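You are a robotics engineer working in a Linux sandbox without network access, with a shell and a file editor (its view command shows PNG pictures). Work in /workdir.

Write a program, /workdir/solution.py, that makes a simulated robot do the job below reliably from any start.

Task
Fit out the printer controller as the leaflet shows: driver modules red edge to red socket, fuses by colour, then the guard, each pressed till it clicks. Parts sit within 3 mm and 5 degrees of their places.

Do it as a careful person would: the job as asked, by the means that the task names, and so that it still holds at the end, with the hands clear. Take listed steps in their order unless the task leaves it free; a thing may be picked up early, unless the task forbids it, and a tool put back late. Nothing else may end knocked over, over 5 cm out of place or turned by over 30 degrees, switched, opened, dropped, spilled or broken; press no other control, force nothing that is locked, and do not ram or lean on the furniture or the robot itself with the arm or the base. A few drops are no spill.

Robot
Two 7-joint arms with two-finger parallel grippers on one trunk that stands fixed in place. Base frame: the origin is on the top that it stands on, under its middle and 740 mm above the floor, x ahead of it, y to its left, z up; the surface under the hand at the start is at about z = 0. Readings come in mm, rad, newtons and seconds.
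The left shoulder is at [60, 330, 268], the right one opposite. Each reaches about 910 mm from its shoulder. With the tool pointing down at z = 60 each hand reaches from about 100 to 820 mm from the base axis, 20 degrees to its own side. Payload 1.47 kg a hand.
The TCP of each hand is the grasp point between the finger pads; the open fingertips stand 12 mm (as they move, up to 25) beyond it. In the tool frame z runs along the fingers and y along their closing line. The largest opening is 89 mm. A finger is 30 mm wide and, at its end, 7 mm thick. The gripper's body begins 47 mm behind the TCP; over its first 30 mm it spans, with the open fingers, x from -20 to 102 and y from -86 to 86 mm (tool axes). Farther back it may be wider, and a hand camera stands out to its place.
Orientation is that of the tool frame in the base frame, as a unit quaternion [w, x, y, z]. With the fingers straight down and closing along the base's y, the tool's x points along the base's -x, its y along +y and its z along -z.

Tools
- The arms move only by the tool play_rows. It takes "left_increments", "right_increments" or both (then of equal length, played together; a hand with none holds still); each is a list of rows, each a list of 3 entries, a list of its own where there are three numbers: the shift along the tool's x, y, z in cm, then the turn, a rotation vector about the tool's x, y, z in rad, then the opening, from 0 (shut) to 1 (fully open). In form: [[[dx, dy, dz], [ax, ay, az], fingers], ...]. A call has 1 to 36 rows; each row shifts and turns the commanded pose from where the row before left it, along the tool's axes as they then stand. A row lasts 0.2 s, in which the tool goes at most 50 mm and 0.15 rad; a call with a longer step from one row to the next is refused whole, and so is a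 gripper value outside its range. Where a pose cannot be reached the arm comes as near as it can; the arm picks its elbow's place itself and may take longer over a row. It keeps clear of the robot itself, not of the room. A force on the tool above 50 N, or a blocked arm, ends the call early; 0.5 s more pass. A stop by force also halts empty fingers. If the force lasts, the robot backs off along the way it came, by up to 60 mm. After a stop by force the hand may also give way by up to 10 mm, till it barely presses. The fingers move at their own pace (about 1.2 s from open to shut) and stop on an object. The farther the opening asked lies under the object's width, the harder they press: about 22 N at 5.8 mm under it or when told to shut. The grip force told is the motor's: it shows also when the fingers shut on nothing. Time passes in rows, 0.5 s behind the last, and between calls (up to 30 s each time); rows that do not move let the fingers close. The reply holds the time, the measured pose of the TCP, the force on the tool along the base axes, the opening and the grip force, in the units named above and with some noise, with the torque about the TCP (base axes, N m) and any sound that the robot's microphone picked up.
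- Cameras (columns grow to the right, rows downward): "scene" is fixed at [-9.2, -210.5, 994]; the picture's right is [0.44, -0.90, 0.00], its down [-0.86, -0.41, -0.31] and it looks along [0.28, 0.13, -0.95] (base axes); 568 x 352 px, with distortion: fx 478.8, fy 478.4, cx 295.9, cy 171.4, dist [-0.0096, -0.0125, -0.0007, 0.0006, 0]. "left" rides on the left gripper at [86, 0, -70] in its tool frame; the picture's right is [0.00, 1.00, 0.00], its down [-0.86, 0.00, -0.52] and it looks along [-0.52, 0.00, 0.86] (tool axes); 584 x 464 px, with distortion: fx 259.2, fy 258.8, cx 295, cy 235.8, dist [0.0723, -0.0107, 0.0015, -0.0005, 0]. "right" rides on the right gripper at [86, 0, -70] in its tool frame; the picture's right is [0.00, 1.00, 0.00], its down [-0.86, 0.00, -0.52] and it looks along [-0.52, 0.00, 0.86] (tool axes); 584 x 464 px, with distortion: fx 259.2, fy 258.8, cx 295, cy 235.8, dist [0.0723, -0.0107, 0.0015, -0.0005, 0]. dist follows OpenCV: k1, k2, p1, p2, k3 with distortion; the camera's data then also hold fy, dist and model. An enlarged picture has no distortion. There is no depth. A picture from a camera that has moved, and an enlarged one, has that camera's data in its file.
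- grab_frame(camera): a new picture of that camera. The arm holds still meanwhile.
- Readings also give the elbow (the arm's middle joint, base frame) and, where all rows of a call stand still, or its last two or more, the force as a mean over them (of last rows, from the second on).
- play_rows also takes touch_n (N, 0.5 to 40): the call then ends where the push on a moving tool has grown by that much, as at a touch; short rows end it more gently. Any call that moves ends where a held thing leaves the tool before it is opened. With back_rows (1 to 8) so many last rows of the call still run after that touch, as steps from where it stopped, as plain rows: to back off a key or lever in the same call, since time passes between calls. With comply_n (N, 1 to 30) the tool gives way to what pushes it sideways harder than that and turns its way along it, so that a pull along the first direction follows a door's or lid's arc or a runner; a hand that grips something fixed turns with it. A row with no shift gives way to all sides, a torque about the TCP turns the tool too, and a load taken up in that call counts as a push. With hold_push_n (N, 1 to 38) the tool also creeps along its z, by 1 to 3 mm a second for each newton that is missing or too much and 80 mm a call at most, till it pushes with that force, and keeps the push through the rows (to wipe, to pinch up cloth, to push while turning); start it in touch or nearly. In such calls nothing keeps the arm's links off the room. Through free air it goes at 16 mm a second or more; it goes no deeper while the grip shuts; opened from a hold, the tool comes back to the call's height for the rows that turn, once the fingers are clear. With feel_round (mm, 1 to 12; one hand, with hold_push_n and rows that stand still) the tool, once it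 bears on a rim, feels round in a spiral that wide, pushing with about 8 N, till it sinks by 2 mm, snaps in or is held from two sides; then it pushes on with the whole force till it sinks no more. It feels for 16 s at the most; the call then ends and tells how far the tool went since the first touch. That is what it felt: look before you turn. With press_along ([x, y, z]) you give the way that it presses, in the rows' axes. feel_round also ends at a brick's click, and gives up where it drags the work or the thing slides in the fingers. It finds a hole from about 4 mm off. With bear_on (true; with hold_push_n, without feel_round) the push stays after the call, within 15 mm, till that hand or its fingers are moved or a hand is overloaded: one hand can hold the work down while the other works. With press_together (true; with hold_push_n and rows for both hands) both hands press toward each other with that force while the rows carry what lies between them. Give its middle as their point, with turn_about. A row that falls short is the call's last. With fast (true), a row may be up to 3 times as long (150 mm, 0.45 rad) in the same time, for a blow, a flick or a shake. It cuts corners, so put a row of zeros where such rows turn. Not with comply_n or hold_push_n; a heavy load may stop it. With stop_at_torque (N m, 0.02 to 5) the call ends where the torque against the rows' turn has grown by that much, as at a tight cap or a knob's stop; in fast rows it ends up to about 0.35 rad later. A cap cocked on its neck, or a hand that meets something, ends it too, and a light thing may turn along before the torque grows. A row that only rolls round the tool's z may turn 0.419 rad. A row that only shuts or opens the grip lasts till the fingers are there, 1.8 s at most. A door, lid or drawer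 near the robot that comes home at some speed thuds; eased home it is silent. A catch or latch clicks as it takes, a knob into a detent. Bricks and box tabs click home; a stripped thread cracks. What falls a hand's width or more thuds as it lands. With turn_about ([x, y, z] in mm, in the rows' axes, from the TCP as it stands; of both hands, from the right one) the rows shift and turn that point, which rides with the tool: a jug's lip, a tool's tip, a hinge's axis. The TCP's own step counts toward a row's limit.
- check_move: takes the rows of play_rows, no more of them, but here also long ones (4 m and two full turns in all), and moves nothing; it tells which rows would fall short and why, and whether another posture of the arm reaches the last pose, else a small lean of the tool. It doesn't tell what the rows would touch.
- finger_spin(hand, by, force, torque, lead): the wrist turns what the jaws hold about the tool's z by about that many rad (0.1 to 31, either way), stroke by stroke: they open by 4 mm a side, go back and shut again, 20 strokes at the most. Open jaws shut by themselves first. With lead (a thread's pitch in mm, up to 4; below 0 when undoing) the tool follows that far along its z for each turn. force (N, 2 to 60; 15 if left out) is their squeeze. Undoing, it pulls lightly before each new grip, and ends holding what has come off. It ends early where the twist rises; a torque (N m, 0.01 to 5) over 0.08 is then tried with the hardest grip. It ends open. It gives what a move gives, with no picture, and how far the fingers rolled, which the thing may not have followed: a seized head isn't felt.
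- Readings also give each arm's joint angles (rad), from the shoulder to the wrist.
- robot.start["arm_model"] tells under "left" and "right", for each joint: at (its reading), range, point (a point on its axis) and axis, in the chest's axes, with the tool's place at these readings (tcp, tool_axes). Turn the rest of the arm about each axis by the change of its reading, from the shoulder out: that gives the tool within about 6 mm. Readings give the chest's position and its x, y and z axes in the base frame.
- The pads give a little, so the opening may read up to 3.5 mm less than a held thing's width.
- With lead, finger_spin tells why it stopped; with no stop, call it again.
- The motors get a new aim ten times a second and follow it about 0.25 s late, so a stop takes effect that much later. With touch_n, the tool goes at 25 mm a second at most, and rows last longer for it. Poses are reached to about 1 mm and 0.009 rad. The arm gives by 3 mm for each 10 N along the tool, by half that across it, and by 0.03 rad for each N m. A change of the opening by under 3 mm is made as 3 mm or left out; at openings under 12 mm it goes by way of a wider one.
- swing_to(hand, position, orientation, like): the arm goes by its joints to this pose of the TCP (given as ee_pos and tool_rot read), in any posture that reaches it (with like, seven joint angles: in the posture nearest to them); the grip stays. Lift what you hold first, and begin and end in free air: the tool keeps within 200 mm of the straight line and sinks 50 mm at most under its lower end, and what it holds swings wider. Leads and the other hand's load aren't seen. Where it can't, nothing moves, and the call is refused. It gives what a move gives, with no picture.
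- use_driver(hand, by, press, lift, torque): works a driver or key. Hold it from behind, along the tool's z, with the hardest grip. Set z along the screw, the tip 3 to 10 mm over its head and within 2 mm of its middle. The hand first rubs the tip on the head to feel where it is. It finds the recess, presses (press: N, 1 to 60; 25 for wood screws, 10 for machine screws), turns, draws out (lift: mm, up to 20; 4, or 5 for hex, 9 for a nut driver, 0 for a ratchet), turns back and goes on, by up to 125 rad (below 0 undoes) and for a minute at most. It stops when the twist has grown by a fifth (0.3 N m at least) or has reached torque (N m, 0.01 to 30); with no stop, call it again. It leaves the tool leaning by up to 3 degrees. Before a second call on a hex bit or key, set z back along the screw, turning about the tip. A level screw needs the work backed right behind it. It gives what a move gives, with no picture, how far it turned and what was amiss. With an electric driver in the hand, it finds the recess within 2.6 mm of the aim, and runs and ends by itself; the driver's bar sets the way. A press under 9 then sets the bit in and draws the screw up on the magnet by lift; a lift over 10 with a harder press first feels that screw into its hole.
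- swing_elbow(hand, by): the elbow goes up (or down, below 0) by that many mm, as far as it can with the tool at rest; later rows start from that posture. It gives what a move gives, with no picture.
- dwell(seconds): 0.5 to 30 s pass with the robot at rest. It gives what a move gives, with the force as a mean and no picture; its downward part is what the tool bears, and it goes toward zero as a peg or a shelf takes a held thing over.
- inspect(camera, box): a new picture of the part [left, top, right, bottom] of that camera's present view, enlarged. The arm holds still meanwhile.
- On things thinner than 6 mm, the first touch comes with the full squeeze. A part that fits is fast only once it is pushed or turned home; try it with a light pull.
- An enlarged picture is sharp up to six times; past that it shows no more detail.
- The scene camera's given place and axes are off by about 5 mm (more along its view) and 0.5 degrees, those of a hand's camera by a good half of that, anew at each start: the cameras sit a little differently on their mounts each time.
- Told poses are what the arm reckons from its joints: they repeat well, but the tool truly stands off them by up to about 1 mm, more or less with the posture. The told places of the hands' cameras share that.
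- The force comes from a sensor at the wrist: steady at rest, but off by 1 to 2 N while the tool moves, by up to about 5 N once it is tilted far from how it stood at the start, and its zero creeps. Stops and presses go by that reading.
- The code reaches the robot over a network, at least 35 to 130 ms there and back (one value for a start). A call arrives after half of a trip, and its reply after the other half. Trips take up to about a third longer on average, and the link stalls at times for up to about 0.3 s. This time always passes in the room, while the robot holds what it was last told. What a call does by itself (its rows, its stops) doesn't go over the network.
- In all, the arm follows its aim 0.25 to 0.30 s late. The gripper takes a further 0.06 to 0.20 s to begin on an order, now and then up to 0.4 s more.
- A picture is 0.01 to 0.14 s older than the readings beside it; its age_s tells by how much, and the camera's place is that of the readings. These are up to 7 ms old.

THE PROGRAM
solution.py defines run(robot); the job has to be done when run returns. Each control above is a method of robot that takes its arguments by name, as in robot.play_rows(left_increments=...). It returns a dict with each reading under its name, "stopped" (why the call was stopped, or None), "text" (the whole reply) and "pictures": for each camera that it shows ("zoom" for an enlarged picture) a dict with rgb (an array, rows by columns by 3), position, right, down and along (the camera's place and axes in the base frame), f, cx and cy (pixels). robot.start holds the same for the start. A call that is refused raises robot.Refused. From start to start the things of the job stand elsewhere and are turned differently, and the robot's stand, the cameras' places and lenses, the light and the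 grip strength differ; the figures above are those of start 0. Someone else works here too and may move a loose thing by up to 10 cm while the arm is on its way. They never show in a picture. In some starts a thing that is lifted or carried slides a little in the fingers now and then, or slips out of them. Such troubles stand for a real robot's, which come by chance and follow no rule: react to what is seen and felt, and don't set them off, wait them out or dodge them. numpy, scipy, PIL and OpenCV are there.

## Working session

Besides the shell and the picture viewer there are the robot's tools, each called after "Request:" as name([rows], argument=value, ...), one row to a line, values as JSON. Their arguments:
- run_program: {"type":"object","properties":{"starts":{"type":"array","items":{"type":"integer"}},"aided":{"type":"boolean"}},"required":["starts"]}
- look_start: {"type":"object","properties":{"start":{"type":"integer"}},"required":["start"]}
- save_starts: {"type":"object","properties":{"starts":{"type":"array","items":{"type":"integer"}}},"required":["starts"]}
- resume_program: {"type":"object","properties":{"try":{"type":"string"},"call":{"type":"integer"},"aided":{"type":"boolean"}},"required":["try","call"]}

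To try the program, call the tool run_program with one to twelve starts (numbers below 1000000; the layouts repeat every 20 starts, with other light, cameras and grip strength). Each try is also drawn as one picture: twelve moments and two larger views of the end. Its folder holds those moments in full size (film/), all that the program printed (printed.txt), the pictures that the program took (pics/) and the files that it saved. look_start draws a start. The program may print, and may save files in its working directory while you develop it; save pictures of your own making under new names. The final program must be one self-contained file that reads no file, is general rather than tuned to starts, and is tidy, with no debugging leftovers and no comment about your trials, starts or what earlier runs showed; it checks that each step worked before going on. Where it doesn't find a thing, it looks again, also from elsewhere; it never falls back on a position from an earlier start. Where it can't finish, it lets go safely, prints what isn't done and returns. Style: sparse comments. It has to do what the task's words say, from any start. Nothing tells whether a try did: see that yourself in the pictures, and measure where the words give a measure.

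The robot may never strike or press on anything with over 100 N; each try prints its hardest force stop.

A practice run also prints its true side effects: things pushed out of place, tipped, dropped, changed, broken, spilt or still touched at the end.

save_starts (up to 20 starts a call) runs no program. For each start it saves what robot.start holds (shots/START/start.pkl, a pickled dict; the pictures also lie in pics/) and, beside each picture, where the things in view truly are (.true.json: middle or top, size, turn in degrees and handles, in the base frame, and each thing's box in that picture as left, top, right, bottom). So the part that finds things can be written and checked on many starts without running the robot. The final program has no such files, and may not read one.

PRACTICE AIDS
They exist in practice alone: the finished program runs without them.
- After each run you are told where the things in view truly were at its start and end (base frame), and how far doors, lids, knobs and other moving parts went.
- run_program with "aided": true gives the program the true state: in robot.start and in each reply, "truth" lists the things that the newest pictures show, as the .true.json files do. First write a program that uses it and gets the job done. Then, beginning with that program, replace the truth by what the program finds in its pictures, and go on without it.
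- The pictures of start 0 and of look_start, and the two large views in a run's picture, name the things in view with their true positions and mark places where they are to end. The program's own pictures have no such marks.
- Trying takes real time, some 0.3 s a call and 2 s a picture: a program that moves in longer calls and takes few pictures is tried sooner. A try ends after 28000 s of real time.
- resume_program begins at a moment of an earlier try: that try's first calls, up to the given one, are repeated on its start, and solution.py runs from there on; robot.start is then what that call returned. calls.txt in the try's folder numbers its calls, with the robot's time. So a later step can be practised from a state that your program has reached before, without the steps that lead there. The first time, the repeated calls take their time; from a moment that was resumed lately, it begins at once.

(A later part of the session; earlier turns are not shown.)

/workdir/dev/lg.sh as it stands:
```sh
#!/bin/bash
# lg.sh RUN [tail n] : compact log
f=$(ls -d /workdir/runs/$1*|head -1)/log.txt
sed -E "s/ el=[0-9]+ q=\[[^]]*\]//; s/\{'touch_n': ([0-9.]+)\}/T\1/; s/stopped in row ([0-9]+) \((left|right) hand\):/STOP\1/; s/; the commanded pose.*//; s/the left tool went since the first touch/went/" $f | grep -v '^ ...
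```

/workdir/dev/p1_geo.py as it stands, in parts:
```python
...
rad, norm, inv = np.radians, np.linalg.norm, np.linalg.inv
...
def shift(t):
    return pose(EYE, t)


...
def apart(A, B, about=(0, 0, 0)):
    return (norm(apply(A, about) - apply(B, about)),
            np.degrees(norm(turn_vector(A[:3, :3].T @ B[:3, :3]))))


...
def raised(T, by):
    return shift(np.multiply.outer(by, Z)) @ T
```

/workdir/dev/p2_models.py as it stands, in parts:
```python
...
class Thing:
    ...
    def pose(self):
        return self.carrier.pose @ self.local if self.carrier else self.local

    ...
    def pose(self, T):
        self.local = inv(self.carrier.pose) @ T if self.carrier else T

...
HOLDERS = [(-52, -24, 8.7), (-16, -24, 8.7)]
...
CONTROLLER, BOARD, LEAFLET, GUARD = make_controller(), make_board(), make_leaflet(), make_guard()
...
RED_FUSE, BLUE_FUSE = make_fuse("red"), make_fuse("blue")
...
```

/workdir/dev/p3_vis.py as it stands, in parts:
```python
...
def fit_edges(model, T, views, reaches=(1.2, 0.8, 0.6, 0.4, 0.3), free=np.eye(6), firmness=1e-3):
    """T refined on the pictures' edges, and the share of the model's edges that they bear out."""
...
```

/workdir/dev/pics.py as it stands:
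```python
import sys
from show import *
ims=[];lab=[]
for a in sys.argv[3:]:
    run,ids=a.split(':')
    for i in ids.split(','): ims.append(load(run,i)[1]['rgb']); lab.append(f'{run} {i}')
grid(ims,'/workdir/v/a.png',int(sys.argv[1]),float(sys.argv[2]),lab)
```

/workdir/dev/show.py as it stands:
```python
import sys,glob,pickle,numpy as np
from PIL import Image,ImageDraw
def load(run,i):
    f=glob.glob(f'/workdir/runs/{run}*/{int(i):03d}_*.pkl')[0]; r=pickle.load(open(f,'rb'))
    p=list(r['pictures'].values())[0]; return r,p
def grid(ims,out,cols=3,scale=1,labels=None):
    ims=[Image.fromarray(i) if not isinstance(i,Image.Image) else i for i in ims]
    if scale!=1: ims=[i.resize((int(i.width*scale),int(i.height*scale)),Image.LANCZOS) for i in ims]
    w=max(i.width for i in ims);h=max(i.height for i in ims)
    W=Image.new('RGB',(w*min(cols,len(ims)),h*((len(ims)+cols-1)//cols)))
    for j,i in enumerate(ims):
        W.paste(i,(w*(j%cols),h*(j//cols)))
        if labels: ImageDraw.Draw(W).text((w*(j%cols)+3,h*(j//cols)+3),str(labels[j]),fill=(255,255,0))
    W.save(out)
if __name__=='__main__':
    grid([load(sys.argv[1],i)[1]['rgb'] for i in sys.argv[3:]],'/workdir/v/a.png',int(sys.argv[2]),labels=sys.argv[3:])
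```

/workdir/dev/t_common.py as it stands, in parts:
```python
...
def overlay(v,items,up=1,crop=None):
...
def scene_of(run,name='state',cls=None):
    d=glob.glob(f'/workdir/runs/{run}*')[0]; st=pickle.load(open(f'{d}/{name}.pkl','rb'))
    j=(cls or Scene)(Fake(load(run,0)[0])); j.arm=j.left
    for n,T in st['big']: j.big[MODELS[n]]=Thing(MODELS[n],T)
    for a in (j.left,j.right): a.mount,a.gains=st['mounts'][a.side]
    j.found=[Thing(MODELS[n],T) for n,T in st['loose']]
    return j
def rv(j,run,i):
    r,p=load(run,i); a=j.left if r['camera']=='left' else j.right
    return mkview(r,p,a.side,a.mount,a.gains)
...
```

```bash
cd /workdir; cat > dev/lg2.sh <<'E'
#!/bin/bash
# without the surveys
W=${W:-150} /workdir/dev/lg.sh $1 >/dev/null
f=$(ls -d /workdir/runs/$1*|head -1)/log.txt
sed -E "s/ el=[0-9]+ q=\[[^]]*\]//; s/\{'touch_n': ([0-9.]+)\}/T\1/; s/stopped in row ([0-9]+) \((left|right) hand\):/STOP\1/; s/; the commanded pose[^{]*//; s/the (left|right) tool went since the first touch/went/; s/ the force on the tool changed by as much as was asked//; s/\{'hold_push_n': ([0-9]+)(, 'feel_round': [0-9.]+)?\}/PUSH\1/; s/ t=[0-9.]+//; s/it sank and bears again, or is held from two sides/sank/; s/ +/ /g" $f | awk '/^> survey/{s=1} /^< survey|TROUBLE/{s=0} !s' | grep -v -E '^>|check:|^< (take|deliver|pick|recover|use|lay)|\] [lr] 6 p|w=88' | cut -c1-${W:-150}
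E
chmod +x dev/lg2.sh; dev/lg2.sh 016_start23 | head -150
```

```text
< survey 96s 
< plan 1s red fuse at [351. -2. 24.] tilt 1 -> seat axis 1 w 5.2 open 14.2 lean 1 twist -36 hold at [ 5. 0. 19.9] phi 0
[58] l 11 p=[350.8, 2.6, 118.7] w=13.5 F=[0.5, -0.1, 0.0] 
[59] l 13 T5 p=[351.4, 2.0, 68.7] w=13.5 F=[0.2, -0.1, 0.0] 
 track red fuse 0.98 d=[-0.11 -0.03 -0.03] 0.4deg zoom#19
[61] l 6 T4 p=[351.1, 2.0, 53.4] w=13.5 F=[0.0, 0.0, 0.0] 
[65] l 12 T3.5 p=[349.7, 2.4, 44.7] w=13.5 F=[0.0, 0.0, -0.1] 
[66] l 4 p=[349.7, 2.5, 44.7] w=5.2 F=[0.0, 0.0, 0.0] 
[67] l 7 p=[349.9, 2.1, 69.3] w=5.2 F=[0.1, -0.1, -0.5] 
[68] l 5 p=[350.3, 2.5, 89.1] w=5.2 F=[0.0, -0.2, -0.1] 
 track red fuse 0.76 d=[ 1.14 0.83 -0.82] 5.3deg zoom#20
< check_held 1s G [ 3.6 -1.2 21.3] turned 5.3
[72] l 20 p=[316.0, -235.6, 129.7] w=5.2 F=[0.1, 0.1, -0.3] 
[73] l 7 T5 p=[315.9, -235.9, 104.9] w=5.2 F=[-0.1, 0.3, 0.2] 
 track red fuse 0.62 d=[-0.54 0.52 0.07] 2.3deg zoom#21
< check_held 0s G [ 3.2 -0.6 21.2] turned 4.8
 refit controller 0.90 d=[-0.1 0.11 0.01] 0.0deg zoom#21
[75] l 7 T4 p=[317.6, -235.1, 85.6] w=5.2 F=[0.0, 0.2, -0.1] 
 track red fuse 0.58 d=[ 1.81 -2.2 1.26] 13.2deg zoom#22
< check_held 0s G [ 5.1 -2.7 19.9] turned 16.8
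 refit controller 0.88 d=[-0.06 -0.17 -0.21] 0.2deg zoom#22
[79] l 4 T4 p=[312.7, -232.2, 84.0] w=5.2 F=[0.5, 0.1, -0.1] 
 track red fuse 0.57 d=[ 0.01 -0.01 -0. ] 0.3deg zoom#23
< check_held 0s G [ 5.1 -2.7 19.9] turned 16.8
 refit controller 0.88 d=[-0.02 0.07 0.07] 0.0deg zoom#23
< line_up 11s miss [ 0.19 -0.1 -9.92] 0.4deg
 height 9.92
[81] l 13 T3.5 p=[312.9, -232.4, 82.2] w=5.2 F=[0.3, 0.1, 0.3] STOP5
 height 8.13
[82] l 10 PUSH20 p=[315.0, -235.9, 79.3] w=5.2 F=[0.0, 2.8, 7.4] {'went': [1.8, -2.9, -2.7]}
[83] l 7 p=[314.8, -235.3, 88.3] w=5.2 F=[0.4, 0.0, -0.3] 
 track red fuse 0.71 d=[-1.67 2.12 0.13] 9.8deg zoom#24
< check_held 0s G [ 3. -1.1 19.5] turned 9.1
 refit controller 0.92 d=[0.02 0.21 0.12] 0.0deg zoom#24
[85] l 4 T4 p=[316.6, -233.7, 83.9] w=5.2 F=[0.2, 0.2, -0.2] 
 track red fuse 0.69 d=[-0.12 0.38 -0.57] 1.2deg zoom#25
< check_held 0s G [ 2.5 -1. 20.1] turned 8.5
 refit controller 0.87 d=[-0.04 -0.08 -0.02] 0.1deg zoom#25
[92] l 3 T4 p=[317.4, -234.8, 84.2] w=5.2 F=[0.0, 0.1, 0.0] 
 track red fuse 0.61 d=[0.04 0.01 0.01] 0.2deg zoom#26
< check_held 0s G [ 2.5 -1. 20.1] turned 8.5
 refit controller 0.87 d=[ 0.01 -0.21 -0.09] 0.0deg zoom#26
[99] l 3 T4 p=[318.0, -235.5, 84.3] w=5.2 F=[0.2, 0.0, -0.2] 
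 track red fuse 0.65 d=[0.02 0.01 0.01] 0.2deg zoom#27
< check_held 0s G [ 2.5 -1. 20.1] turned 8.5
 refit controller 0.91 d=[0.04 0.18 0.08] 0.0deg zoom#27
< line_up 30s miss [-0.06 0.23 -9.27] 0.4deg
 height 9.27
[102] l 13 T3.5 p=[317.5, -234.9, 79.3] w=5.2 F=[1.1, -0.3, 0.6] STOP10
[103] l 3 p=[317.5, -234.9, 79.6] w=5.2 F=[1.2, -0.8, 0.0] 
 height 4.87
[104] l 10 PUSH20 p=[317.4, -232.9, 78.6] w=5.2 F=[0.6, 0.6, 1.6] STOP10 sank{'went': [0.0, 2.6, -0.5]}
[105] l 7 p=[317.6, -233.2, 90.7] w=5.2 F=[0.4, 0.1, -0.3] 
 track red fuse 0.71 d=[-0.03 0.47 -1.21] 5.3deg zoom#28
< check_held 0s G [ 2. -0.9 21.2] turned 4.5
 refit controller 0.84 d=[0.09 0.03 0.03] 0.1deg zoom#28
[107] l 4 T4 p=[316.0, -236.7, 85.4] w=5.2 F=[0.0, 0.2, -0.2] 
 track red fuse 0.71 d=[-0.02 -0. -0.01] 0.2deg zoom#29
< check_held 0s G [ 2. -0.9 21.2] turned 4.5
 refit controller 0.87 d=[-0.06 -0.08 -0.04] 0.1deg zoom#29
[112] l 3 T4 p=[315.4, -236.3, 85.4] w=5.2 F=[0.2, 0.2, 0.0] 
 track red fuse 0.68 d=[-0.01 0. -0. ] 0.2deg zoom#30
< check_held 0s G [ 2. -0.9 21.2] turned 4.5
 refit controller 0.88 d=[-0.01 0. 0. ] 0.0deg zoom#30
< line_up 11s miss [ 0.01 -0.4 -9.3 ] 0.3deg
 height 9.30
[114] l 13 T3.5 p=[315.5, -237.0, 79.4] w=5.2 F=[0.3, 0.2, 0.7] STOP10
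 height 3.30
[115] l 10 PUSH20 p=[314.8, -234.8, 76.7] w=5.2 F=[0.6, -0.1, 0.4] STOP10 sank{'went': [-0.7, 2.2, -2.7]}
[116] l 7 p=[315.2, -234.7, 89.2] w=5.2 F=[0.4, 0.5, -0.4] 
!!! TROUBLE in insert: the red fuse does not click home z#30
[117] l 7 p=[313.7, -234.7, 114.2] w=5.2 F=[0.5, 0.3, -0.6] 
< survey 69s 
 track red fuse 0.68 d=[ 5.88 -2.18 4.9 ] 16.7deg zoom#43
< check_held 2s G [ 7.8 -3.2 16.3] turned 21.1
[155] l 19 p=[389.0, 284.5, 125.5] w=5.2 F=[0.3, -0.1, -0.3] 
[156] l 14 T5 p=[388.3, 284.7, 65.6] w=5.2 F=[0.1, 0.2, -0.1] 
[157] l 36 T3.5 p=[389.4, 285.0, 34.6] w=5.2 F=[-0.1, 0.2, 0.4] STOP33
[158] l 4 p=[389.4, 285.0, 34.5] w=14.0 F=[0.1, 0.1, -0.4] 
[159] l 7 p=[388.5, 285.3, 59.9] w=14.0 F=[0.1, -0.1, -0.6] 
 find red fuse 2 [391. 277. 4.] 0.90 221 tilt 86 zoom#45
< put_aside 24s 
< plan 1s red fuse at [391. 277. 3.] tilt 86 -> stand axis 0 w 19.2 open 28.2 lean 56 twist 94 hold at [-12. 0. 24.] phi 30
[168] l 19 p=[389.2, 264.0, 120.8] w=28.0 F=[-0.6, -0.3, 1.3] 
[169] l 16 T5 p=[389.0, 264.2, 52.2] w=28.0 F=[-0.5, -0.3, 1.3] 
 track red fuse 0.76 d=[-0.22 -0.92 0.11] 1.3deg zoom#46
[171] l 6 T4 p=[389.6, 263.5, 37.3] w=28.0 F=[-0.6, -0.1, 1.2] 
[172] l 15 T3.5 p=[389.5, 263.1, 26.6] w=28.0 F=[-0.7, 0.0, 2.1] STOP14
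[173] l 3 p=[389.5, 263.1, 26.6] w=28.0 F=[-0.9, -0.4, 1.8] 
[174] l 4 p=[389.4, 263.1, 26.7] w=19.2 F=[-0.9, -0.3, 2.0] 
[175] l 7 p=[389.2, 263.1, 51.7] w=19.2 F=[-0.7, -0.6, 1.1] 
[176] l 4 p=[388.7, 262.3, 72.0] w=19.2 F=[-0.7, -0.3, 1.0] 
 track red fuse 0.81 d=[0.07 0.27 0.03] 0.3deg zoom#47
< check_held 1s G [-11.6 0. 24.1] turned 0.4
[180] l 20 p=[367.0, 58.0, 122.0] w=19.2 F=[-0.9, -0.1, -0.3] 
[181] l 13 T5 p=[367.3, 60.1, 67.1] w=19.2 F=[-0.9, -0.3, -0.2] 
 track red fuse 0.79 d=[ 0.07 0.03 -0.34] 0.7deg zoom#48
< check_held 0s G [-11.4 -0. 24.4] turned 1.0
 refit board 0.62 d=[-0.08 -0.3 0.08] 0.1deg zoom#48
[183] l 7 T4 p=[366.8, 59.1, 49.3] w=19.2 F=[-0.7, -0.4, -0.2] 
 track red fuse 0.86 d=[-0.01 -0.05 -0.01] 0.5deg zoom#49
< check_held 0s G [-11.4 -0. 24.4] turned 1.0
 refit board 0.64 d=[-0.03 0.26 -0. ] 0.1deg zoom#49
< line_up 12s miss [-0.13 -0.24 -9.85] 0.5deg
 height 9.85
[190] l 13 T3.5 p=[367.2, 60.0, 39.6] w=19.2 F=[-0.7, -0.4, 0.8] 
[191] l 3 p=[367.2, 60.0, 39.6] w=19.2 F=[-0.4, -0.4, 1.1] 
[192] l 3 p=[367.2, 60.0, 39.6] w=19.2 F=[-0.7, -0.4, 0.1] 
 height 0.35
[193] l 4 p=[367.4, 59.9, 40.7] w=28.5 F=[-0.9, -0.5, 0.0] 
[194] l 7 p=[367.7, 59.9, 65.2] w=28.5 F=[-1.0, -0.3, -0.5] 
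 find red fuse 2 [345. 56. 24.] 0.84 136 tilt 0 zoom#51
< stand_fuse 30s 
< plan 1s red fuse at [345. 58. 24.] tilt 0 -> seat axis 1 w 5.2 open 14.2 lean 5 twist -41 hold at [ 0. 0. 20.6] phi 5
[203] l 11 p=[346.1, 59.4, 121.3] w=14.5 F=[0.4, -0.1, -0.1] 
[204] l 13 T5 p=[345.5, 59.1, 70.3] w=14.5 F=[0.2, 0.2, -0.4] 
 track red fuse 0.93 d=[-0.21 0.15 0.1 ] 0.7deg zoom#52
[206] l 6 T4 p=[345.4, 59.2, 55.7] w=14.5 F=[0.5, 0.1, -0.4] 
[208] l 17 T3.5 p=[345.0, 59.9, 39.9] w=14.5 F=[0.5, 0.2, -0.2] 
!!! TROUBLE in pick: the fingers met something on their way to the red fuse z#52
[209] l 4 p=[345.0, 59.9, 39.9] w=19.2 F=[0.3, 0.0, -0.3] 
[210] l 7 p=[345.2, 59.4, 65.5] w=19.2 F=[0.3, 0.2, -0.7] 
< survey 65s 
< plan 1s red fuse at [344. 58. 24.] tilt 1 -> seat axis 1 w 5.2 open 14.2 lean 1 twist -41 hold at [ 0. 0. 19.1] phi 0
[254] l 11 p=[344.4, 57.8, 119.1] w=14.0 F=[0.0, 0.3, -0.4] 
[255] l 13 T5 p=[343.6, 57.3, 67.4] w=14.0 F=[0.1, 0.3, -0.5] 
 track red fuse 0.88 d=[ 0.06 -0. 0. ] 0.1deg zoom#67
[257] l 6 T4 p=[343.8, 57.0, 52.4] w=14.0 F=[0.1, 0.3, -0.1] 
[260] l 15 T3.5 p=[344.8, 57.5, 40.7] w=14.0 F=[0.2, 0.2, -0.4] 
[261] l 4 p=[344.9, 57.4, 42.1] w=5.2 F=[-0.2, 0.1, 2.5] 
[262] l 7 p=[344.8, 56.5, 65.9] w=5.2 F=[0.1, 0.5, -0.6] 
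[263] l 5 p=[344.9, 57.2, 85.6] w=5.2 F=[0.3, 0.2, -0.6] 
 track red fuse 0.68 d=[ 2.92 -3.63 4.76] 15.9deg zoom#68
< check_held 1s G [ 3.4 -2.6 13.4] turned 15.9
[266] l 20 p=[390.5, 285.8, 120.8] w=5.2 F=[0.1, 0.2, -0.3] 
[267] l 14 T5 p=[391.0, 285.8, 64.4] w=5.2 F=[0.1, 0.5, -0.4] 
[268] l 36 T3.5 p=[390.6, 285.6, 34.8] w=5.2 F=[0.1, 0.2, 0.0] STOP32
[269] l 4 p=[390.6, 285.6, 34.8] w=14.0 F=[0.2, 0.2, -0.4] 
[270] l 7 p=[390.1, 285.8, 59.6] w=14.0 F=[0.0, 0.4, -0.7] 
 find red fuse 2 [389. 279. 5.] 0.93 218 tilt 86 zoom#70
< put_aside 23s 
< plan 1s red fuse at [389. 279. 3.] tilt 86 -> stand axis 0 w 19.2 open 28.2 lean 61 twist 94 hold at [-12. 0. 24.] phi 25
[279] l 19 p=[387.9, 264.2, 120.6] w=28.5 F=[-0.5, 0.0, 1.4] 
[280] l 16 T5 p=[387.2, 264.3, 51.4] w=28.5 F=[-1.1, 0.2, 1.6] 
 track red fuse 0.99 d=[-0.14 -0.57 -1.77] 0.8deg zoom#71
[282] l 7 T4 p=[387.1, 264.5, 34.8] w=28.5 F=[-0.9, -0.1, 1.3] 
[286] l 14 T3.5 p=[386.9, 263.9, 25.3] w=28.5 F=[-0.8, 0.1, 1.9] STOP12
[287] l 4 p=[386.9, 263.8, 25.4] w=19.2 F=[-0.4, -0.2, 1.9] 
[288] l 7 p=[386.8, 263.9, 50.5] w=19.2 F=[-0.5, 0.0, 1.2] 
[289] l 4 p=[386.8, 263.6, 70.6] w=19.2 F=[-0.8, -0.1, 1.2] 
```

```bash
cd /workdir; python3 dev/pics.py 3 0.8 016_start23:19,20,21,22,24,28,47,48,49
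```

```text
(no output)
```

View /workdir/v/a.png

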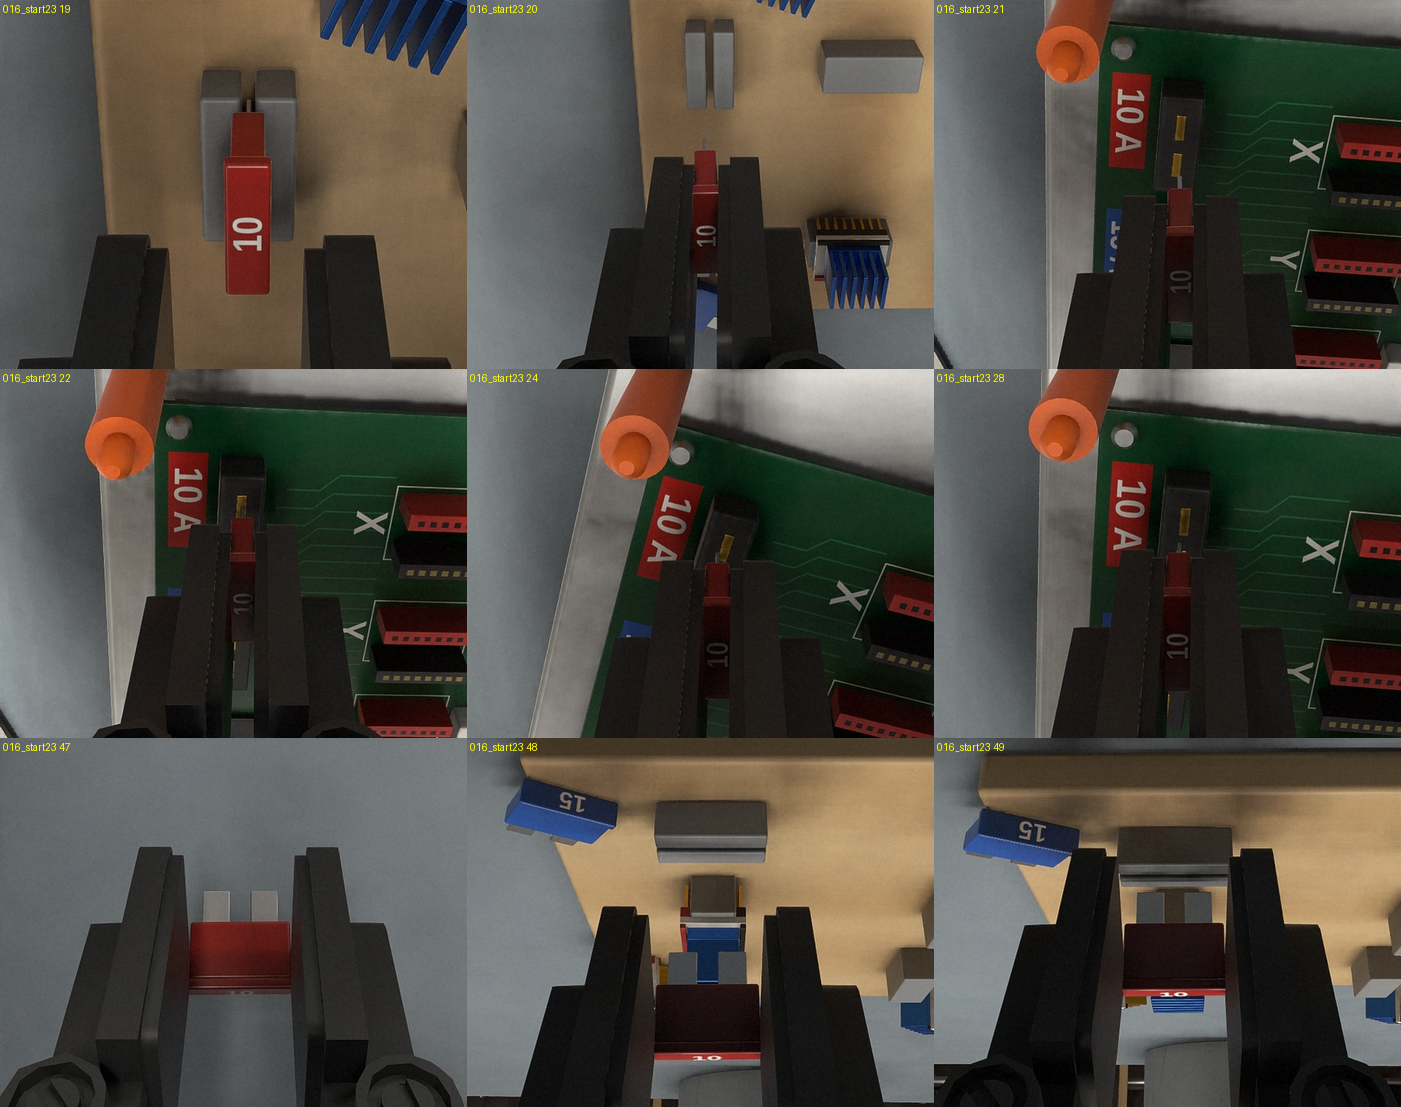

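```bash
cd /workdir; dev/lg2.sh 016_start23 | tail -n +151 | grep -v -E '\] l (3|4|5|7) (T4 )?p.*w=(19|28|14)' | head -130
```

```text
 track red fuse 0.83 d=[0.09 0.13 0.03] 0.5deg zoom#72
< check_held 1s G [-13.6 -0. 24.1] turned 0.0
[293] l 20 p=[367.2, 59.8, 124.5] w=19.2 F=[-0.8, 0.2, -0.7] 
[294] l 14 T5 p=[367.8, 59.8, 68.4] w=19.2 F=[-0.7, 0.3, -0.4] 
 track red fuse 0.87 d=[-1.25 -0.07 -1.84] 0.7deg zoom#73
< check_held 0s G [-14. -0.1 26.3] turned 0.7
 refit board 0.64 d=[-0.76 -0.66 -0.14] 0.3deg zoom#73
 track red fuse 0.80 d=[-0. 0. -0.] 0.2deg zoom#74
< check_held 0s G [-14. -0.1 26.3] turned 0.7
 refit board 0.69 d=[ 0.05 0.1 -0.07] 0.2deg zoom#74
< line_up 6s miss [ 0.14 -0.12 -9.11] 0.2deg
 height 9.11
[299] l 12 T3.5 p=[368.4, 58.9, 47.9] w=19.2 F=[-1.0, 0.3, -0.1] STOP5
 height 6.51
 track red fuse 0.78 d=[-0. 0.01 -0.01] 0.1deg zoom#75
< check_held 0s G [-14. -0.1 26.3] turned 0.7
 refit board 0.71 d=[-0.04 -0.1 0.05] 0.1deg zoom#75
 track red fuse 0.81 d=[ 0. 0. -0.] 0.1deg zoom#76
< check_held 0s G [-14. -0.1 26.3] turned 0.7
 refit board 0.79 d=[ 0.06 0.06 -0.03] 0.1deg zoom#76
< line_up 5s miss [-0.04 -0. -9.59] 0.2deg
 height 9.59
[305] l 13 T3.5 p=[369.3, 59.0, 47.7] w=19.2 F=[-0.9, 0.2, -0.1] STOP6
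 height 6.29
 track red fuse 0.80 d=[ 0.02 -0.01 -0.01] 0.4deg zoom#77
< check_held 0s G [-14. -0.1 26.3] turned 0.7
 refit board 0.68 d=[-0.04 0.02 0.04] 0.0deg zoom#77
 track red fuse 0.82 d=[ 0.4 -0.1 0.22] 0.9deg zoom#78
< check_held 0s G [-13.7 0.1 25.9] turned 1.5
 refit board 0.62 d=[-1.15 -0.19 0.36] 0.2deg zoom#78
 track red fuse 0.82 d=[ 0.01 0.09 -0.05] 0.3deg zoom#79
< check_held 0s G [-13.7 0.1 25.9] turned 1.5
 refit board 0.62 d=[-0.01 -0. 0.05] 0.0deg zoom#79
< line_up 5s miss [-0.1 0. -9.32] 0.3deg
 height 9.32
[312] l 12 T3.5 p=[366.1, 59.1, 48.0] w=19.2 F=[-0.7, 0.4, 0.0] STOP5
 height 6.22
 track red fuse 0.88 d=[1.13 0.45 0.39] 1.8deg zoom#80
< check_held 0s G [-12.8 -0.3 25.1] turned 2.0
 refit board 0.56 d=[ 0.01 0.06 -0.03] 0.2deg zoom#80
 track red fuse 0.85 d=[ 0.01 -0.08 -0.01] 0.2deg zoom#81
< check_held 0s G [-12.8 -0.3 25.1] turned 2.0
 refit board 0.71 d=[-0.07 -0.02 0.1 ] 0.0deg zoom#81
< line_up 5s miss [-0.13 -0.14 -9.4 ] 0.6deg
 height 9.40
[318] l 12 T3.5 p=[366.1, 58.7, 42.0] w=19.2 F=[-0.8, 0.0, -0.5] 
 height 0.10
 find red fuse 2 [344. 55. 24.] 0.83 129 tilt 1 zoom#83
< stand_fuse 47s 
< plan 5s red fuse at [345. 57. 24.] tilt 1 -> seat axis 1 w 5.2 open 14.2 lean 1 twist -41 hold at [ 0. 0. 22.9] phi 0
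[332] l 19 p=[345.4, 56.7, 119.2] w=14.5 F=[0.1, 0.6, -0.8] 
[333] l 12 T5 p=[345.5, 56.1, 72.4] w=14.5 F=[0.0, 0.6, -0.4] 
 track red fuse 0.94 d=[-0.38 -0.07 -0.04] 0.9deg zoom#84
[335] l 6 T4 p=[345.2, 56.5, 57.5] w=14.5 F=[0.0, 0.8, -0.6] 
[336] l 13 T3.5 p=[345.5, 56.0, 46.9] w=14.5 F=[-0.1, 0.7, -0.4] 
[337] l 4 p=[345.4, 56.1, 45.9] w=5.2 F=[0.1, 0.7, -0.6] 
[338] l 7 p=[345.1, 56.0, 71.0] w=5.2 F=[0.1, 0.7, -0.8] 
[339] l 5 p=[344.9, 56.6, 91.4] w=5.2 F=[0.1, 0.5, -0.7] 
 track red fuse 0.77 d=[-0.08 0.03 0.03] 0.6deg zoom#85
< check_held 1s G [-0.9 -0. 21.9] turned 0.2
[343] l 28 p=[315.6, -239.2, 129.9] w=5.2 F=[0.1, 0.8, -0.4] 
[344] l 7 T5 p=[315.8, -239.2, 105.1] w=5.2 F=[-0.1, 0.4, -0.3] 
 track red fuse 0.90 d=[ 0.07 -0.06 0.04] 0.5deg zoom#86
< check_held 0s G [-0.9 -0. 21.9] turned 0.2
 refit controller 0.90 d=[-0.17 -0.34 0.18] 0.1deg zoom#86
[346] l 7 T4 p=[315.9, -239.4, 86.3] w=5.2 F=[0.2, 0.7, -0.6] 
 track red fuse 0.75 d=[ 0.07 -0.02 0. ] 0.4deg zoom#87
< check_held 0s G [-0.9 -0. 21.9] turned 0.2
 refit controller 0.79 d=[-0.08 0.02 -0.05] 0.2deg zoom#87
< line_up 10s miss [-0.29 0.26 -9.29] 0.2deg
 height 9.29
[351] l 13 T3.5 p=[315.9, -239.4, 82.7] w=5.2 F=[-0.5, 0.4, 0.6] STOP8
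[352] l 3 p=[315.9, -239.4, 82.8] w=5.2 F=[-0.5, 0.7, 0.5] 
[353] l 3 p=[316.0, -239.2, 83.8] w=5.2 F=[-0.2, 0.6, -0.1] 
 height 6.79
[354] l 10 PUSH20 p=[315.6, -238.4, 76.1] w=5.2 F=[0.7, -0.4, -1.6] STOP10 sank{'went': [-0.5, 1.2, -6.7], 'heard': 'snap'}
 refit controller 0.83 d=[ 0.09 -0.04 -0.01] 0.2deg zoom#88
 track red fuse 0.87 d=[1.95 6.62 7.77] 5.5deg zoom#88
!!! TROUBLE in look_at_seat: the red fuse is not in its seat z#88
[358] l 4 p=[315.8, -238.4, 102.0] w=18.8 F=[0.1, 0.7, -0.5] 
[359] l 7 p=[315.6, -238.8, 127.2] w=18.8 F=[-0.1, 0.6, -0.5] 
[361] l 4 p=[315.1, -239.0, 156.8] w=24.0 F=[0.1, 0.4, -0.4] 
< survey 82s 
< plan 3s blue fuse at [347. 87. 13.] tilt 86 -> lay axis 0 w 19.2 open 23.7 lean 1 twist 16 hold at [15. 0. 23.2] phi 85
[410] l 19 p=[333.3, 93.2, 118.6] w=23.2 F=[0.1, 0.3, -0.4] 
[411] l 14 T5 p=[333.0, 93.2, 61.5] w=23.2 F=[-0.2, 0.3, -0.2] 
 track blue fuse 0.81 d=[ 0.16 0.11 -0.06] 0.6deg zoom#105
[413] l 6 T4 p=[333.2, 92.9, 46.2] w=23.2 F=[-0.4, 0.3, -0.2] 
[415] l 16 T3.5 p=[333.4, 93.6, 34.2] w=23.2 F=[-0.3, 0.7, 0.6] STOP14
[416] l 3 p=[333.6, 93.4, 34.2] w=23.2 F=[-0.3, 0.4, 0.2] 
[417] l 4 p=[333.6, 93.4, 34.4] w=18.5 F=[-0.2, 0.2, 0.8] 
[418] l 7 p=[333.6, 93.5, 59.4] w=18.5 F=[-0.1, 0.2, -0.4] 
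[419] l 5 p=[333.7, 93.9, 79.9] w=18.5 F=[-0.1, 0.2, -0.3] 
 track blue fuse 0.74 d=[ 0.04 0.08 -0.02] 0.2deg zoom#106
< check_held 1s G [15.2 -0. 21.4] turned 0.3
[422] l 12 p=[389.4, 284.2, 119.9] w=8.8 F=[0.0, 0.1, 0.1] STOP11 the held thing left the tool{'heard': 'thud'}
!!! TROUBLE in put_aside: the left arm was stopped: STOP11 the held thing left the tool
< survey 99s 
< plan 4s blue fuse at [380. 357. 4.] tilt 88 -> lay axis 0 w 19.2 open 28.2 lean 3 twist -22 hold at [-5. 0. 23.2] phi 85
[478] l 21 p=[382.7, 357.3, 119.2] w=28.8 F=[-0.2, 0.3, -0.3] 
[479] l 16 T5 p=[383.5, 354.8, 52.8] w=28.8 F=[-0.1, 0.5, -0.2] 
 track blue fuse 0.79 d=[-0.47 0.01 -0.64] 0.9deg zoom#124
[481] l 6 T4 p=[383.5, 354.9, 36.9] w=28.8 F=[0.1, 0.5, 0.1] 
[483] l 15 T3.5 p=[383.3, 355.6, 25.5] w=28.8 F=[0.0, 0.4, 0.7] STOP14
 track blue fuse 0.76 d=[ 0.16 -0.09 -0.19] 0.5deg zoom#125
< check_held 1s G [-5.1 -0. 22.6] turned 0.1
[491] l 20 p=[389.9, 283.3, 120.6] w=19.2 F=[0.0, 0.6, -0.4] 
[492] l 16 T5 p=[390.1, 282.7, 54.4] w=19.2 F=[0.2, 0.3, -0.1] 
 track blue fuse 0.85 d=[-0.02 0.16 -0.17] 0.5deg zoom#126
< check_held 1s G [-5.1 -0. 22.6] turned 0.1
[494] l 8 T4 p=[390.6, 282.4, 32.7] w=19.2 F=[0.1, 0.6, -0.1] 
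 height 7.57
[495] l 13 T3.5 p=[390.3, 282.6, 25.9] w=19.2 F=[0.0, 0.4, 0.4] STOP9
 height 0.77
 find blue fuse 2 [391. 278. 5.] 0.81 222 tilt 86 zoom#128
< plan 1s blue fuse at [391. 278. 3.] tilt 86 -> stand axis 0 w 19.2 open 28.2 lean 61 twist 103 hold at [-12. 0. 24.] phi 25
[508] l 19 p=[390.7, 262.7, 120.4] w=28.5 F=[-1.1, -0.2, 1.7] 
[509] l 16 T5 p=[391.0, 263.7, 51.5] w=28.5 F=[-0.8, -0.3, 1.9] 
 track blue fuse 0.93 d=[-0.26 -0.75 -1.75] 2.1deg zoom#129
[512] l 14 T3.5 p=[390.3, 263.3, 25.3] w=28.5 F=[-1.0, -0.5, 2.2] STOP13
 track blue fuse 0.89 d=[0.54 0.27 1.53] 1.6deg zoom#130
< check_held 1s G [-12.3 0.5 23.7] turned 1.6
[519] l 20 p=[366.8, 60.2, 123.2] w=19.2 F=[-0.9, 0.1, -0.6] 
[520] l 14 T5 p=[365.9, 60.2, 67.9] w=19.2 F=[-0.6, -0.1, -0.1] 
 track blue fuse 0.88 d=[-0.01 0.09 0.02] 0.5deg zoom#131
< check_held 0s G [-12.3 0.5 23.7] turned 1.6
 refit board 0.63 d=[-0.16 -0.13 0.16] 0.0deg zoom#131
 track blue fuse 0.89 d=[-0.02 0.05 0.04] 0.3deg zoom#132
< check_held 0s G [-12.3 0.5 23.7] turned 1.6
 refit board 0.65 d=[-0.07 -0.07 0.13] 0.1deg zoom#132
```

```bash
cd /workdir; dev/lg2.sh 016_start22 | head -90
```

```text
< survey 102s 
< plan 4s red fuse at [352. 36. 4.] tilt 86 -> lay axis 2 w 19.0 open 28.0 lean 4 twist -24 hold at [-9. 0. 24.7] phi 90
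[61] l 27 p=[357.9, 28.8, 119.2] w=27.5 F=[-0.1, 0.2, 0.3] 
[62] l 16 T5 p=[358.1, 27.5, 53.8] w=27.5 F=[-0.2, 0.1, 0.1] 
 track red fuse 0.87 d=[ 0.16 0.02 -0.04] 0.4deg zoom#20
[64] l 6 T4 p=[358.5, 27.2, 38.8] w=27.5 F=[-0.1, -0.1, 0.3] 
[69] l 13 T3.5 p=[359.2, 28.7, 27.4] w=27.5 F=[-0.1, 0.1, 0.2] 
[70] l 4 p=[358.7, 27.9, 29.7] w=4.4 F=[-1.8, -0.6, 4.4] 
!!! TROUBLE in pick: the fingers did not close squarely on the red fuse z#20
[71] l 4 p=[358.8, 28.0, 29.7] w=4.4 F=[-1.4, -0.3, 4.3] 
[72] l 7 p=[358.7, 29.2, 40.3] w=9.2 F=[0.0, 0.3, 0.3] STOP3 the held thing left the tool
< survey 69s 
< plan 4s red fuse at [360. 38. 4.] tilt 87 -> lay axis 2 w 19.0 open 28.0 lean 3 twist -24 hold at [-5. 0. 24.7] phi 90
[119] l 27 p=[365.1, 34.5, 120.5] w=27.9 F=[0.1, 0.3, 0.4] 
[120] l 16 T5 p=[364.6, 33.7, 54.8] w=27.9 F=[0.0, 0.1, 0.2] 
 track red fuse 0.81 d=[ 0.36 -0.42 0.36] 1.1deg zoom#36
[122] l 7 T4 p=[365.2, 35.6, 39.8] w=27.9 F=[0.1, 0.3, 0.6] 
[124] l 13 T3.5 p=[366.1, 34.6, 28.8] w=27.9 F=[-0.4, 0.3, 0.3] 
[125] l 4 p=[366.2, 34.6, 29.2] w=8.4 F=[-0.1, 0.3, 0.7] 
!!! TROUBLE in pick: the fingers did not close squarely on the red fuse z#36
[126] l 4 p=[366.2, 34.6, 29.3] w=13.2 F=[-0.1, 0.5, 0.8] 
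[127] l 7 p=[365.7, 34.4, 54.3] w=13.2 F=[0.0, 0.2, 0.3] 
[128] l 5 p=[365.6, 34.9, 84.5] w=13.2 F=[0.0, 0.1, 0.4] 
< survey 67s 
< plan 3s red fuse at [367. 40. 4.] tilt 86 -> lay axis 2 w 19.0 open 28.0 lean 4 twist -25 hold at [-5. 0. 24.7] phi 90
[174] l 27 p=[371.0, 36.6, 120.0] w=27.9 F=[0.1, 0.1, 0.5] 
[175] l 16 T5 p=[370.7, 36.3, 53.8] w=27.9 F=[0.0, 0.3, 0.4] 
 track red fuse 0.77 d=[ 0.31 -0.11 -0.07] 2.5deg zoom#52
[177] l 6 T4 p=[370.9, 37.8, 39.5] w=27.9 F=[0.1, 0.2, 0.5] 
[180] l 13 T3.5 p=[371.9, 37.0, 28.2] w=27.9 F=[0.0, 0.0, 0.4] 
[181] l 4 p=[371.4, 36.8, 29.4] w=7.7 F=[-0.6, -0.2, 3.4] 
!!! TROUBLE in pick: the fingers did not close squarely on the red fuse z#52
[182] l 4 p=[371.4, 36.5, 29.3] w=12.8 F=[-0.8, 0.4, 3.1] 
[183] l 7 p=[371.5, 37.3, 53.2] w=12.8 F=[-0.1, 0.2, 0.6] 
[185] l 4 p=[371.7, 37.0, 83.4] w=17.6 F=[-0.2, 0.0, 0.4] 
[186] l 7 p=[372.2, 37.6, 107.8] w=17.6 F=[0.1, 0.3, 0.4] 
< survey 75s 
< plan 2s blue fuse at [345. 145. 24.] tilt 0 -> seat axis 1 w 5.2 open 14.2 lean 0 twist -56 hold at [ 0. 0. 19.9] phi 0
[235] l 19 p=[344.3, 144.6, 120.0] w=14.3 F=[0.0, -0.1, 0.2] 
[236] l 13 T5 p=[344.8, 144.9, 69.6] w=14.3 F=[0.1, 0.2, 0.4] 
 track blue fuse 0.86 d=[ 0.23 -0.02 -0.02] 0.5deg zoom#67
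[238] l 6 T4 p=[344.9, 145.2, 54.8] w=14.3 F=[0.0, 0.1, 0.4] 
[239] l 17 T3.5 p=[344.8, 144.9, 39.5] w=14.3 F=[0.0, 0.4, 0.4] 
!!! TROUBLE in pick: the fingers met something on their way to the blue fuse z#67
[240] l 4 p=[344.8, 144.9, 39.4] w=19.6 F=[0.1, 0.3, 0.4] 
[241] l 7 p=[345.0, 144.9, 64.6] w=19.6 F=[-0.1, 0.3, 0.3] 
< survey 76s 
< plan 1s blue fuse at [345. 145. 24.] tilt 1 -> seat axis 1 w 5.2 open 14.2 lean 4 twist -57 hold at [ 0. 0. 20.6] phi 5
[291] l 27 p=[345.1, 146.7, 120.0] w=14.1 F=[0.2, 0.3, 0.4] 
[292] l 13 T5 p=[344.9, 146.1, 69.2] w=14.1 F=[0.0, 0.2, 0.5] 
 track blue fuse 0.75 d=[ 0.03 -0.16 -0.09] 1.4deg zoom#84
[294] l 6 T4 p=[345.5, 145.5, 53.8] w=14.1 F=[0.3, 0.4, 0.5] 
[297] l 11 T3.5 p=[344.7, 146.8, 44.8] w=14.1 F=[0.1, 0.3, 0.3] 
[298] l 4 p=[344.7, 146.7, 44.9] w=5.3 F=[0.0, 0.3, 0.3] 
[299] l 7 p=[344.7, 146.0, 69.9] w=5.3 F=[0.1, 0.2, 0.3] 
[300] l 5 p=[344.3, 146.6, 90.2] w=5.3 F=[0.1, 0.1, 0.5] 
 track blue fuse 0.67 d=[-0.09 -0.02 0.01] 1.2deg zoom#85
< check_held 1s G [ 0.4 0. 20.6] turned 0.1
[304] l 20 p=[295.7, -51.1, 127.0] w=5.3 F=[0.0, 0.5, 0.2] 
[305] l 7 T5 p=[295.9, -50.9, 102.7] w=5.3 F=[0.0, 0.3, 0.4] 
 track blue fuse 0.58 d=[ 0.59 -0.21 -0.1 ] 1.8deg zoom#86
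< check_held 0s G [ 1. 0.1 20.7] turned 1.9
 refit controller 0.80 d=[-0.42 -0.01 0.21] 0.2deg zoom#86
[307] l 7 T4 p=[294.7, -50.4, 84.0] w=5.3 F=[0.1, 0.3, 0.2] 
 track blue fuse 0.67 d=[-0.57 0.38 0.3 ] 1.3deg zoom#87
< check_held 0s G [ 0.4 -0.2 20.4] turned 2.6
 refit controller 0.87 d=[-0.14 0.19 0.02] 0.1deg zoom#87
[312] l 3 T4 p=[295.4, -49.7, 84.0] w=5.3 F=[0.0, 0.1, 0.2] 
 track blue fuse 0.69 d=[-0.05 0.01 0.03] 0.2deg zoom#88
< check_held 0s G [ 0.4 -0.2 20.4] turned 2.6
 refit controller 0.89 d=[-0.06 0.14 -0.01] 0.0deg zoom#88
[319] l 3 T4 p=[296.3, -49.9, 84.7] w=5.3 F=[0.0, 0.3, 0.1] 
 track blue fuse 0.67 d=[-0.4 0.24 0.41] 0.9deg zoom#89
< check_held 0s G [ 0. -0.3 19.9] turned 3.4
 refit controller 0.87 d=[ 0.13 -0.11 0.01] 0.1deg zoom#89
[325] l 3 T4 p=[295.8, -49.8, 85.0] w=5.3 F=[-0.1, 0.3, 0.3] 
< line_up 38s miss [ 0.03 -0.12 -9.88] 0.3deg
 height 9.88
[327] l 13 T3.5 p=[296.8, -50.1, 81.9] w=5.3 F=[0.3, 0.6, 1.2] STOP6
 height 6.88
[328] l 10 PUSH20 p=[296.3, -50.0, 75.3] w=5.3 F=[0.6, -0.3, 0.8] STOP10 sank{'went': [-0.6, 0.0, -6.4], 'heard': 'snap'}
[329] l 4 p=[296.3, -50.0, 75.2] w=14.1 F=[-0.1, 0.1, 0.3] 
[330] l 7 p=[296.5, -48.7, 100.9] w=14.1 F=[-0.2, 0.2, 0.3] 
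 refit controller 0.91 d=[-0.07 -0.02 0.08] 0.1deg zoom#90
 track blue fuse 0.87 d=[ 5.82 -0.53 7.81] 6.3deg zoom#90
!!! TROUBLE in look_at_seat: the blue fuse is not in its seat z#90
[332] l 4 p=[296.4, -48.7, 100.7] w=18.7 F=[0.1, 0.3, 0.3] 
[333] l 7 p=[296.9, -47.1, 125.6] w=18.7 F=[0.1, 0.1, 0.1] 
!!! TROUBLE in survey: no blue fuse is to be seen z#129
< survey 48s 
```

```bash
cd /workdir/dev; cat > t_a.py <<'E'
from t_common import *
ims=[];lab=[]
for run,st,i,m,seat in (('016_start23','trouble89',88,RED_FUSE,HOLDERS[0]),('016_start22','trouble91',90,BLUE_FUSE,HOLDERS[1])):
    j=scene_of(run,st); v=rv(j,run,i); T=j.big[CONTROLLER].pose@shift(seat)
    ims.append(overlay(v,[(m,T)],3,.3)); lab.append(f'{run} {i} nominal')
    for z in (-1,0,1,2,3): print(z,fit_edges(m,raised(T,z),[v],(0.5,0.3),firmness=1e4)[1])
    F,sh=fit_edges(m,T,[v],firmness=4); print(sh,(inv(T)@F)[:3,3].round(2),apart(T,F))
    ims.append(overlay(v,[(m,F)],3,.3)); lab.append('fit')
mosaic(ims,'/workdir/v/a.png',2,1,lab)
E
python3 t_a.py
```

```text
-1 0.6017699115044248
0 0.6814159292035398
1 0.6017699115044248
2 0.6637168141592921
3 0.5486725663716814
0.6194690265486725 [ 0.07 -0.04 -0.07] (np.float64(0.10677342680125433), np.float64(0.4540713119294757))
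-1 0.4954954954954955
0 0.35135135135135137
1 0.3333333333333333
2 0.2702702702702703
3 0.16216216216216217
0.5495495495495496 [-0.04 -0.07 -0.05] (np.float64(0.09413176484085943), np.float64(0.45745361823070857))
```

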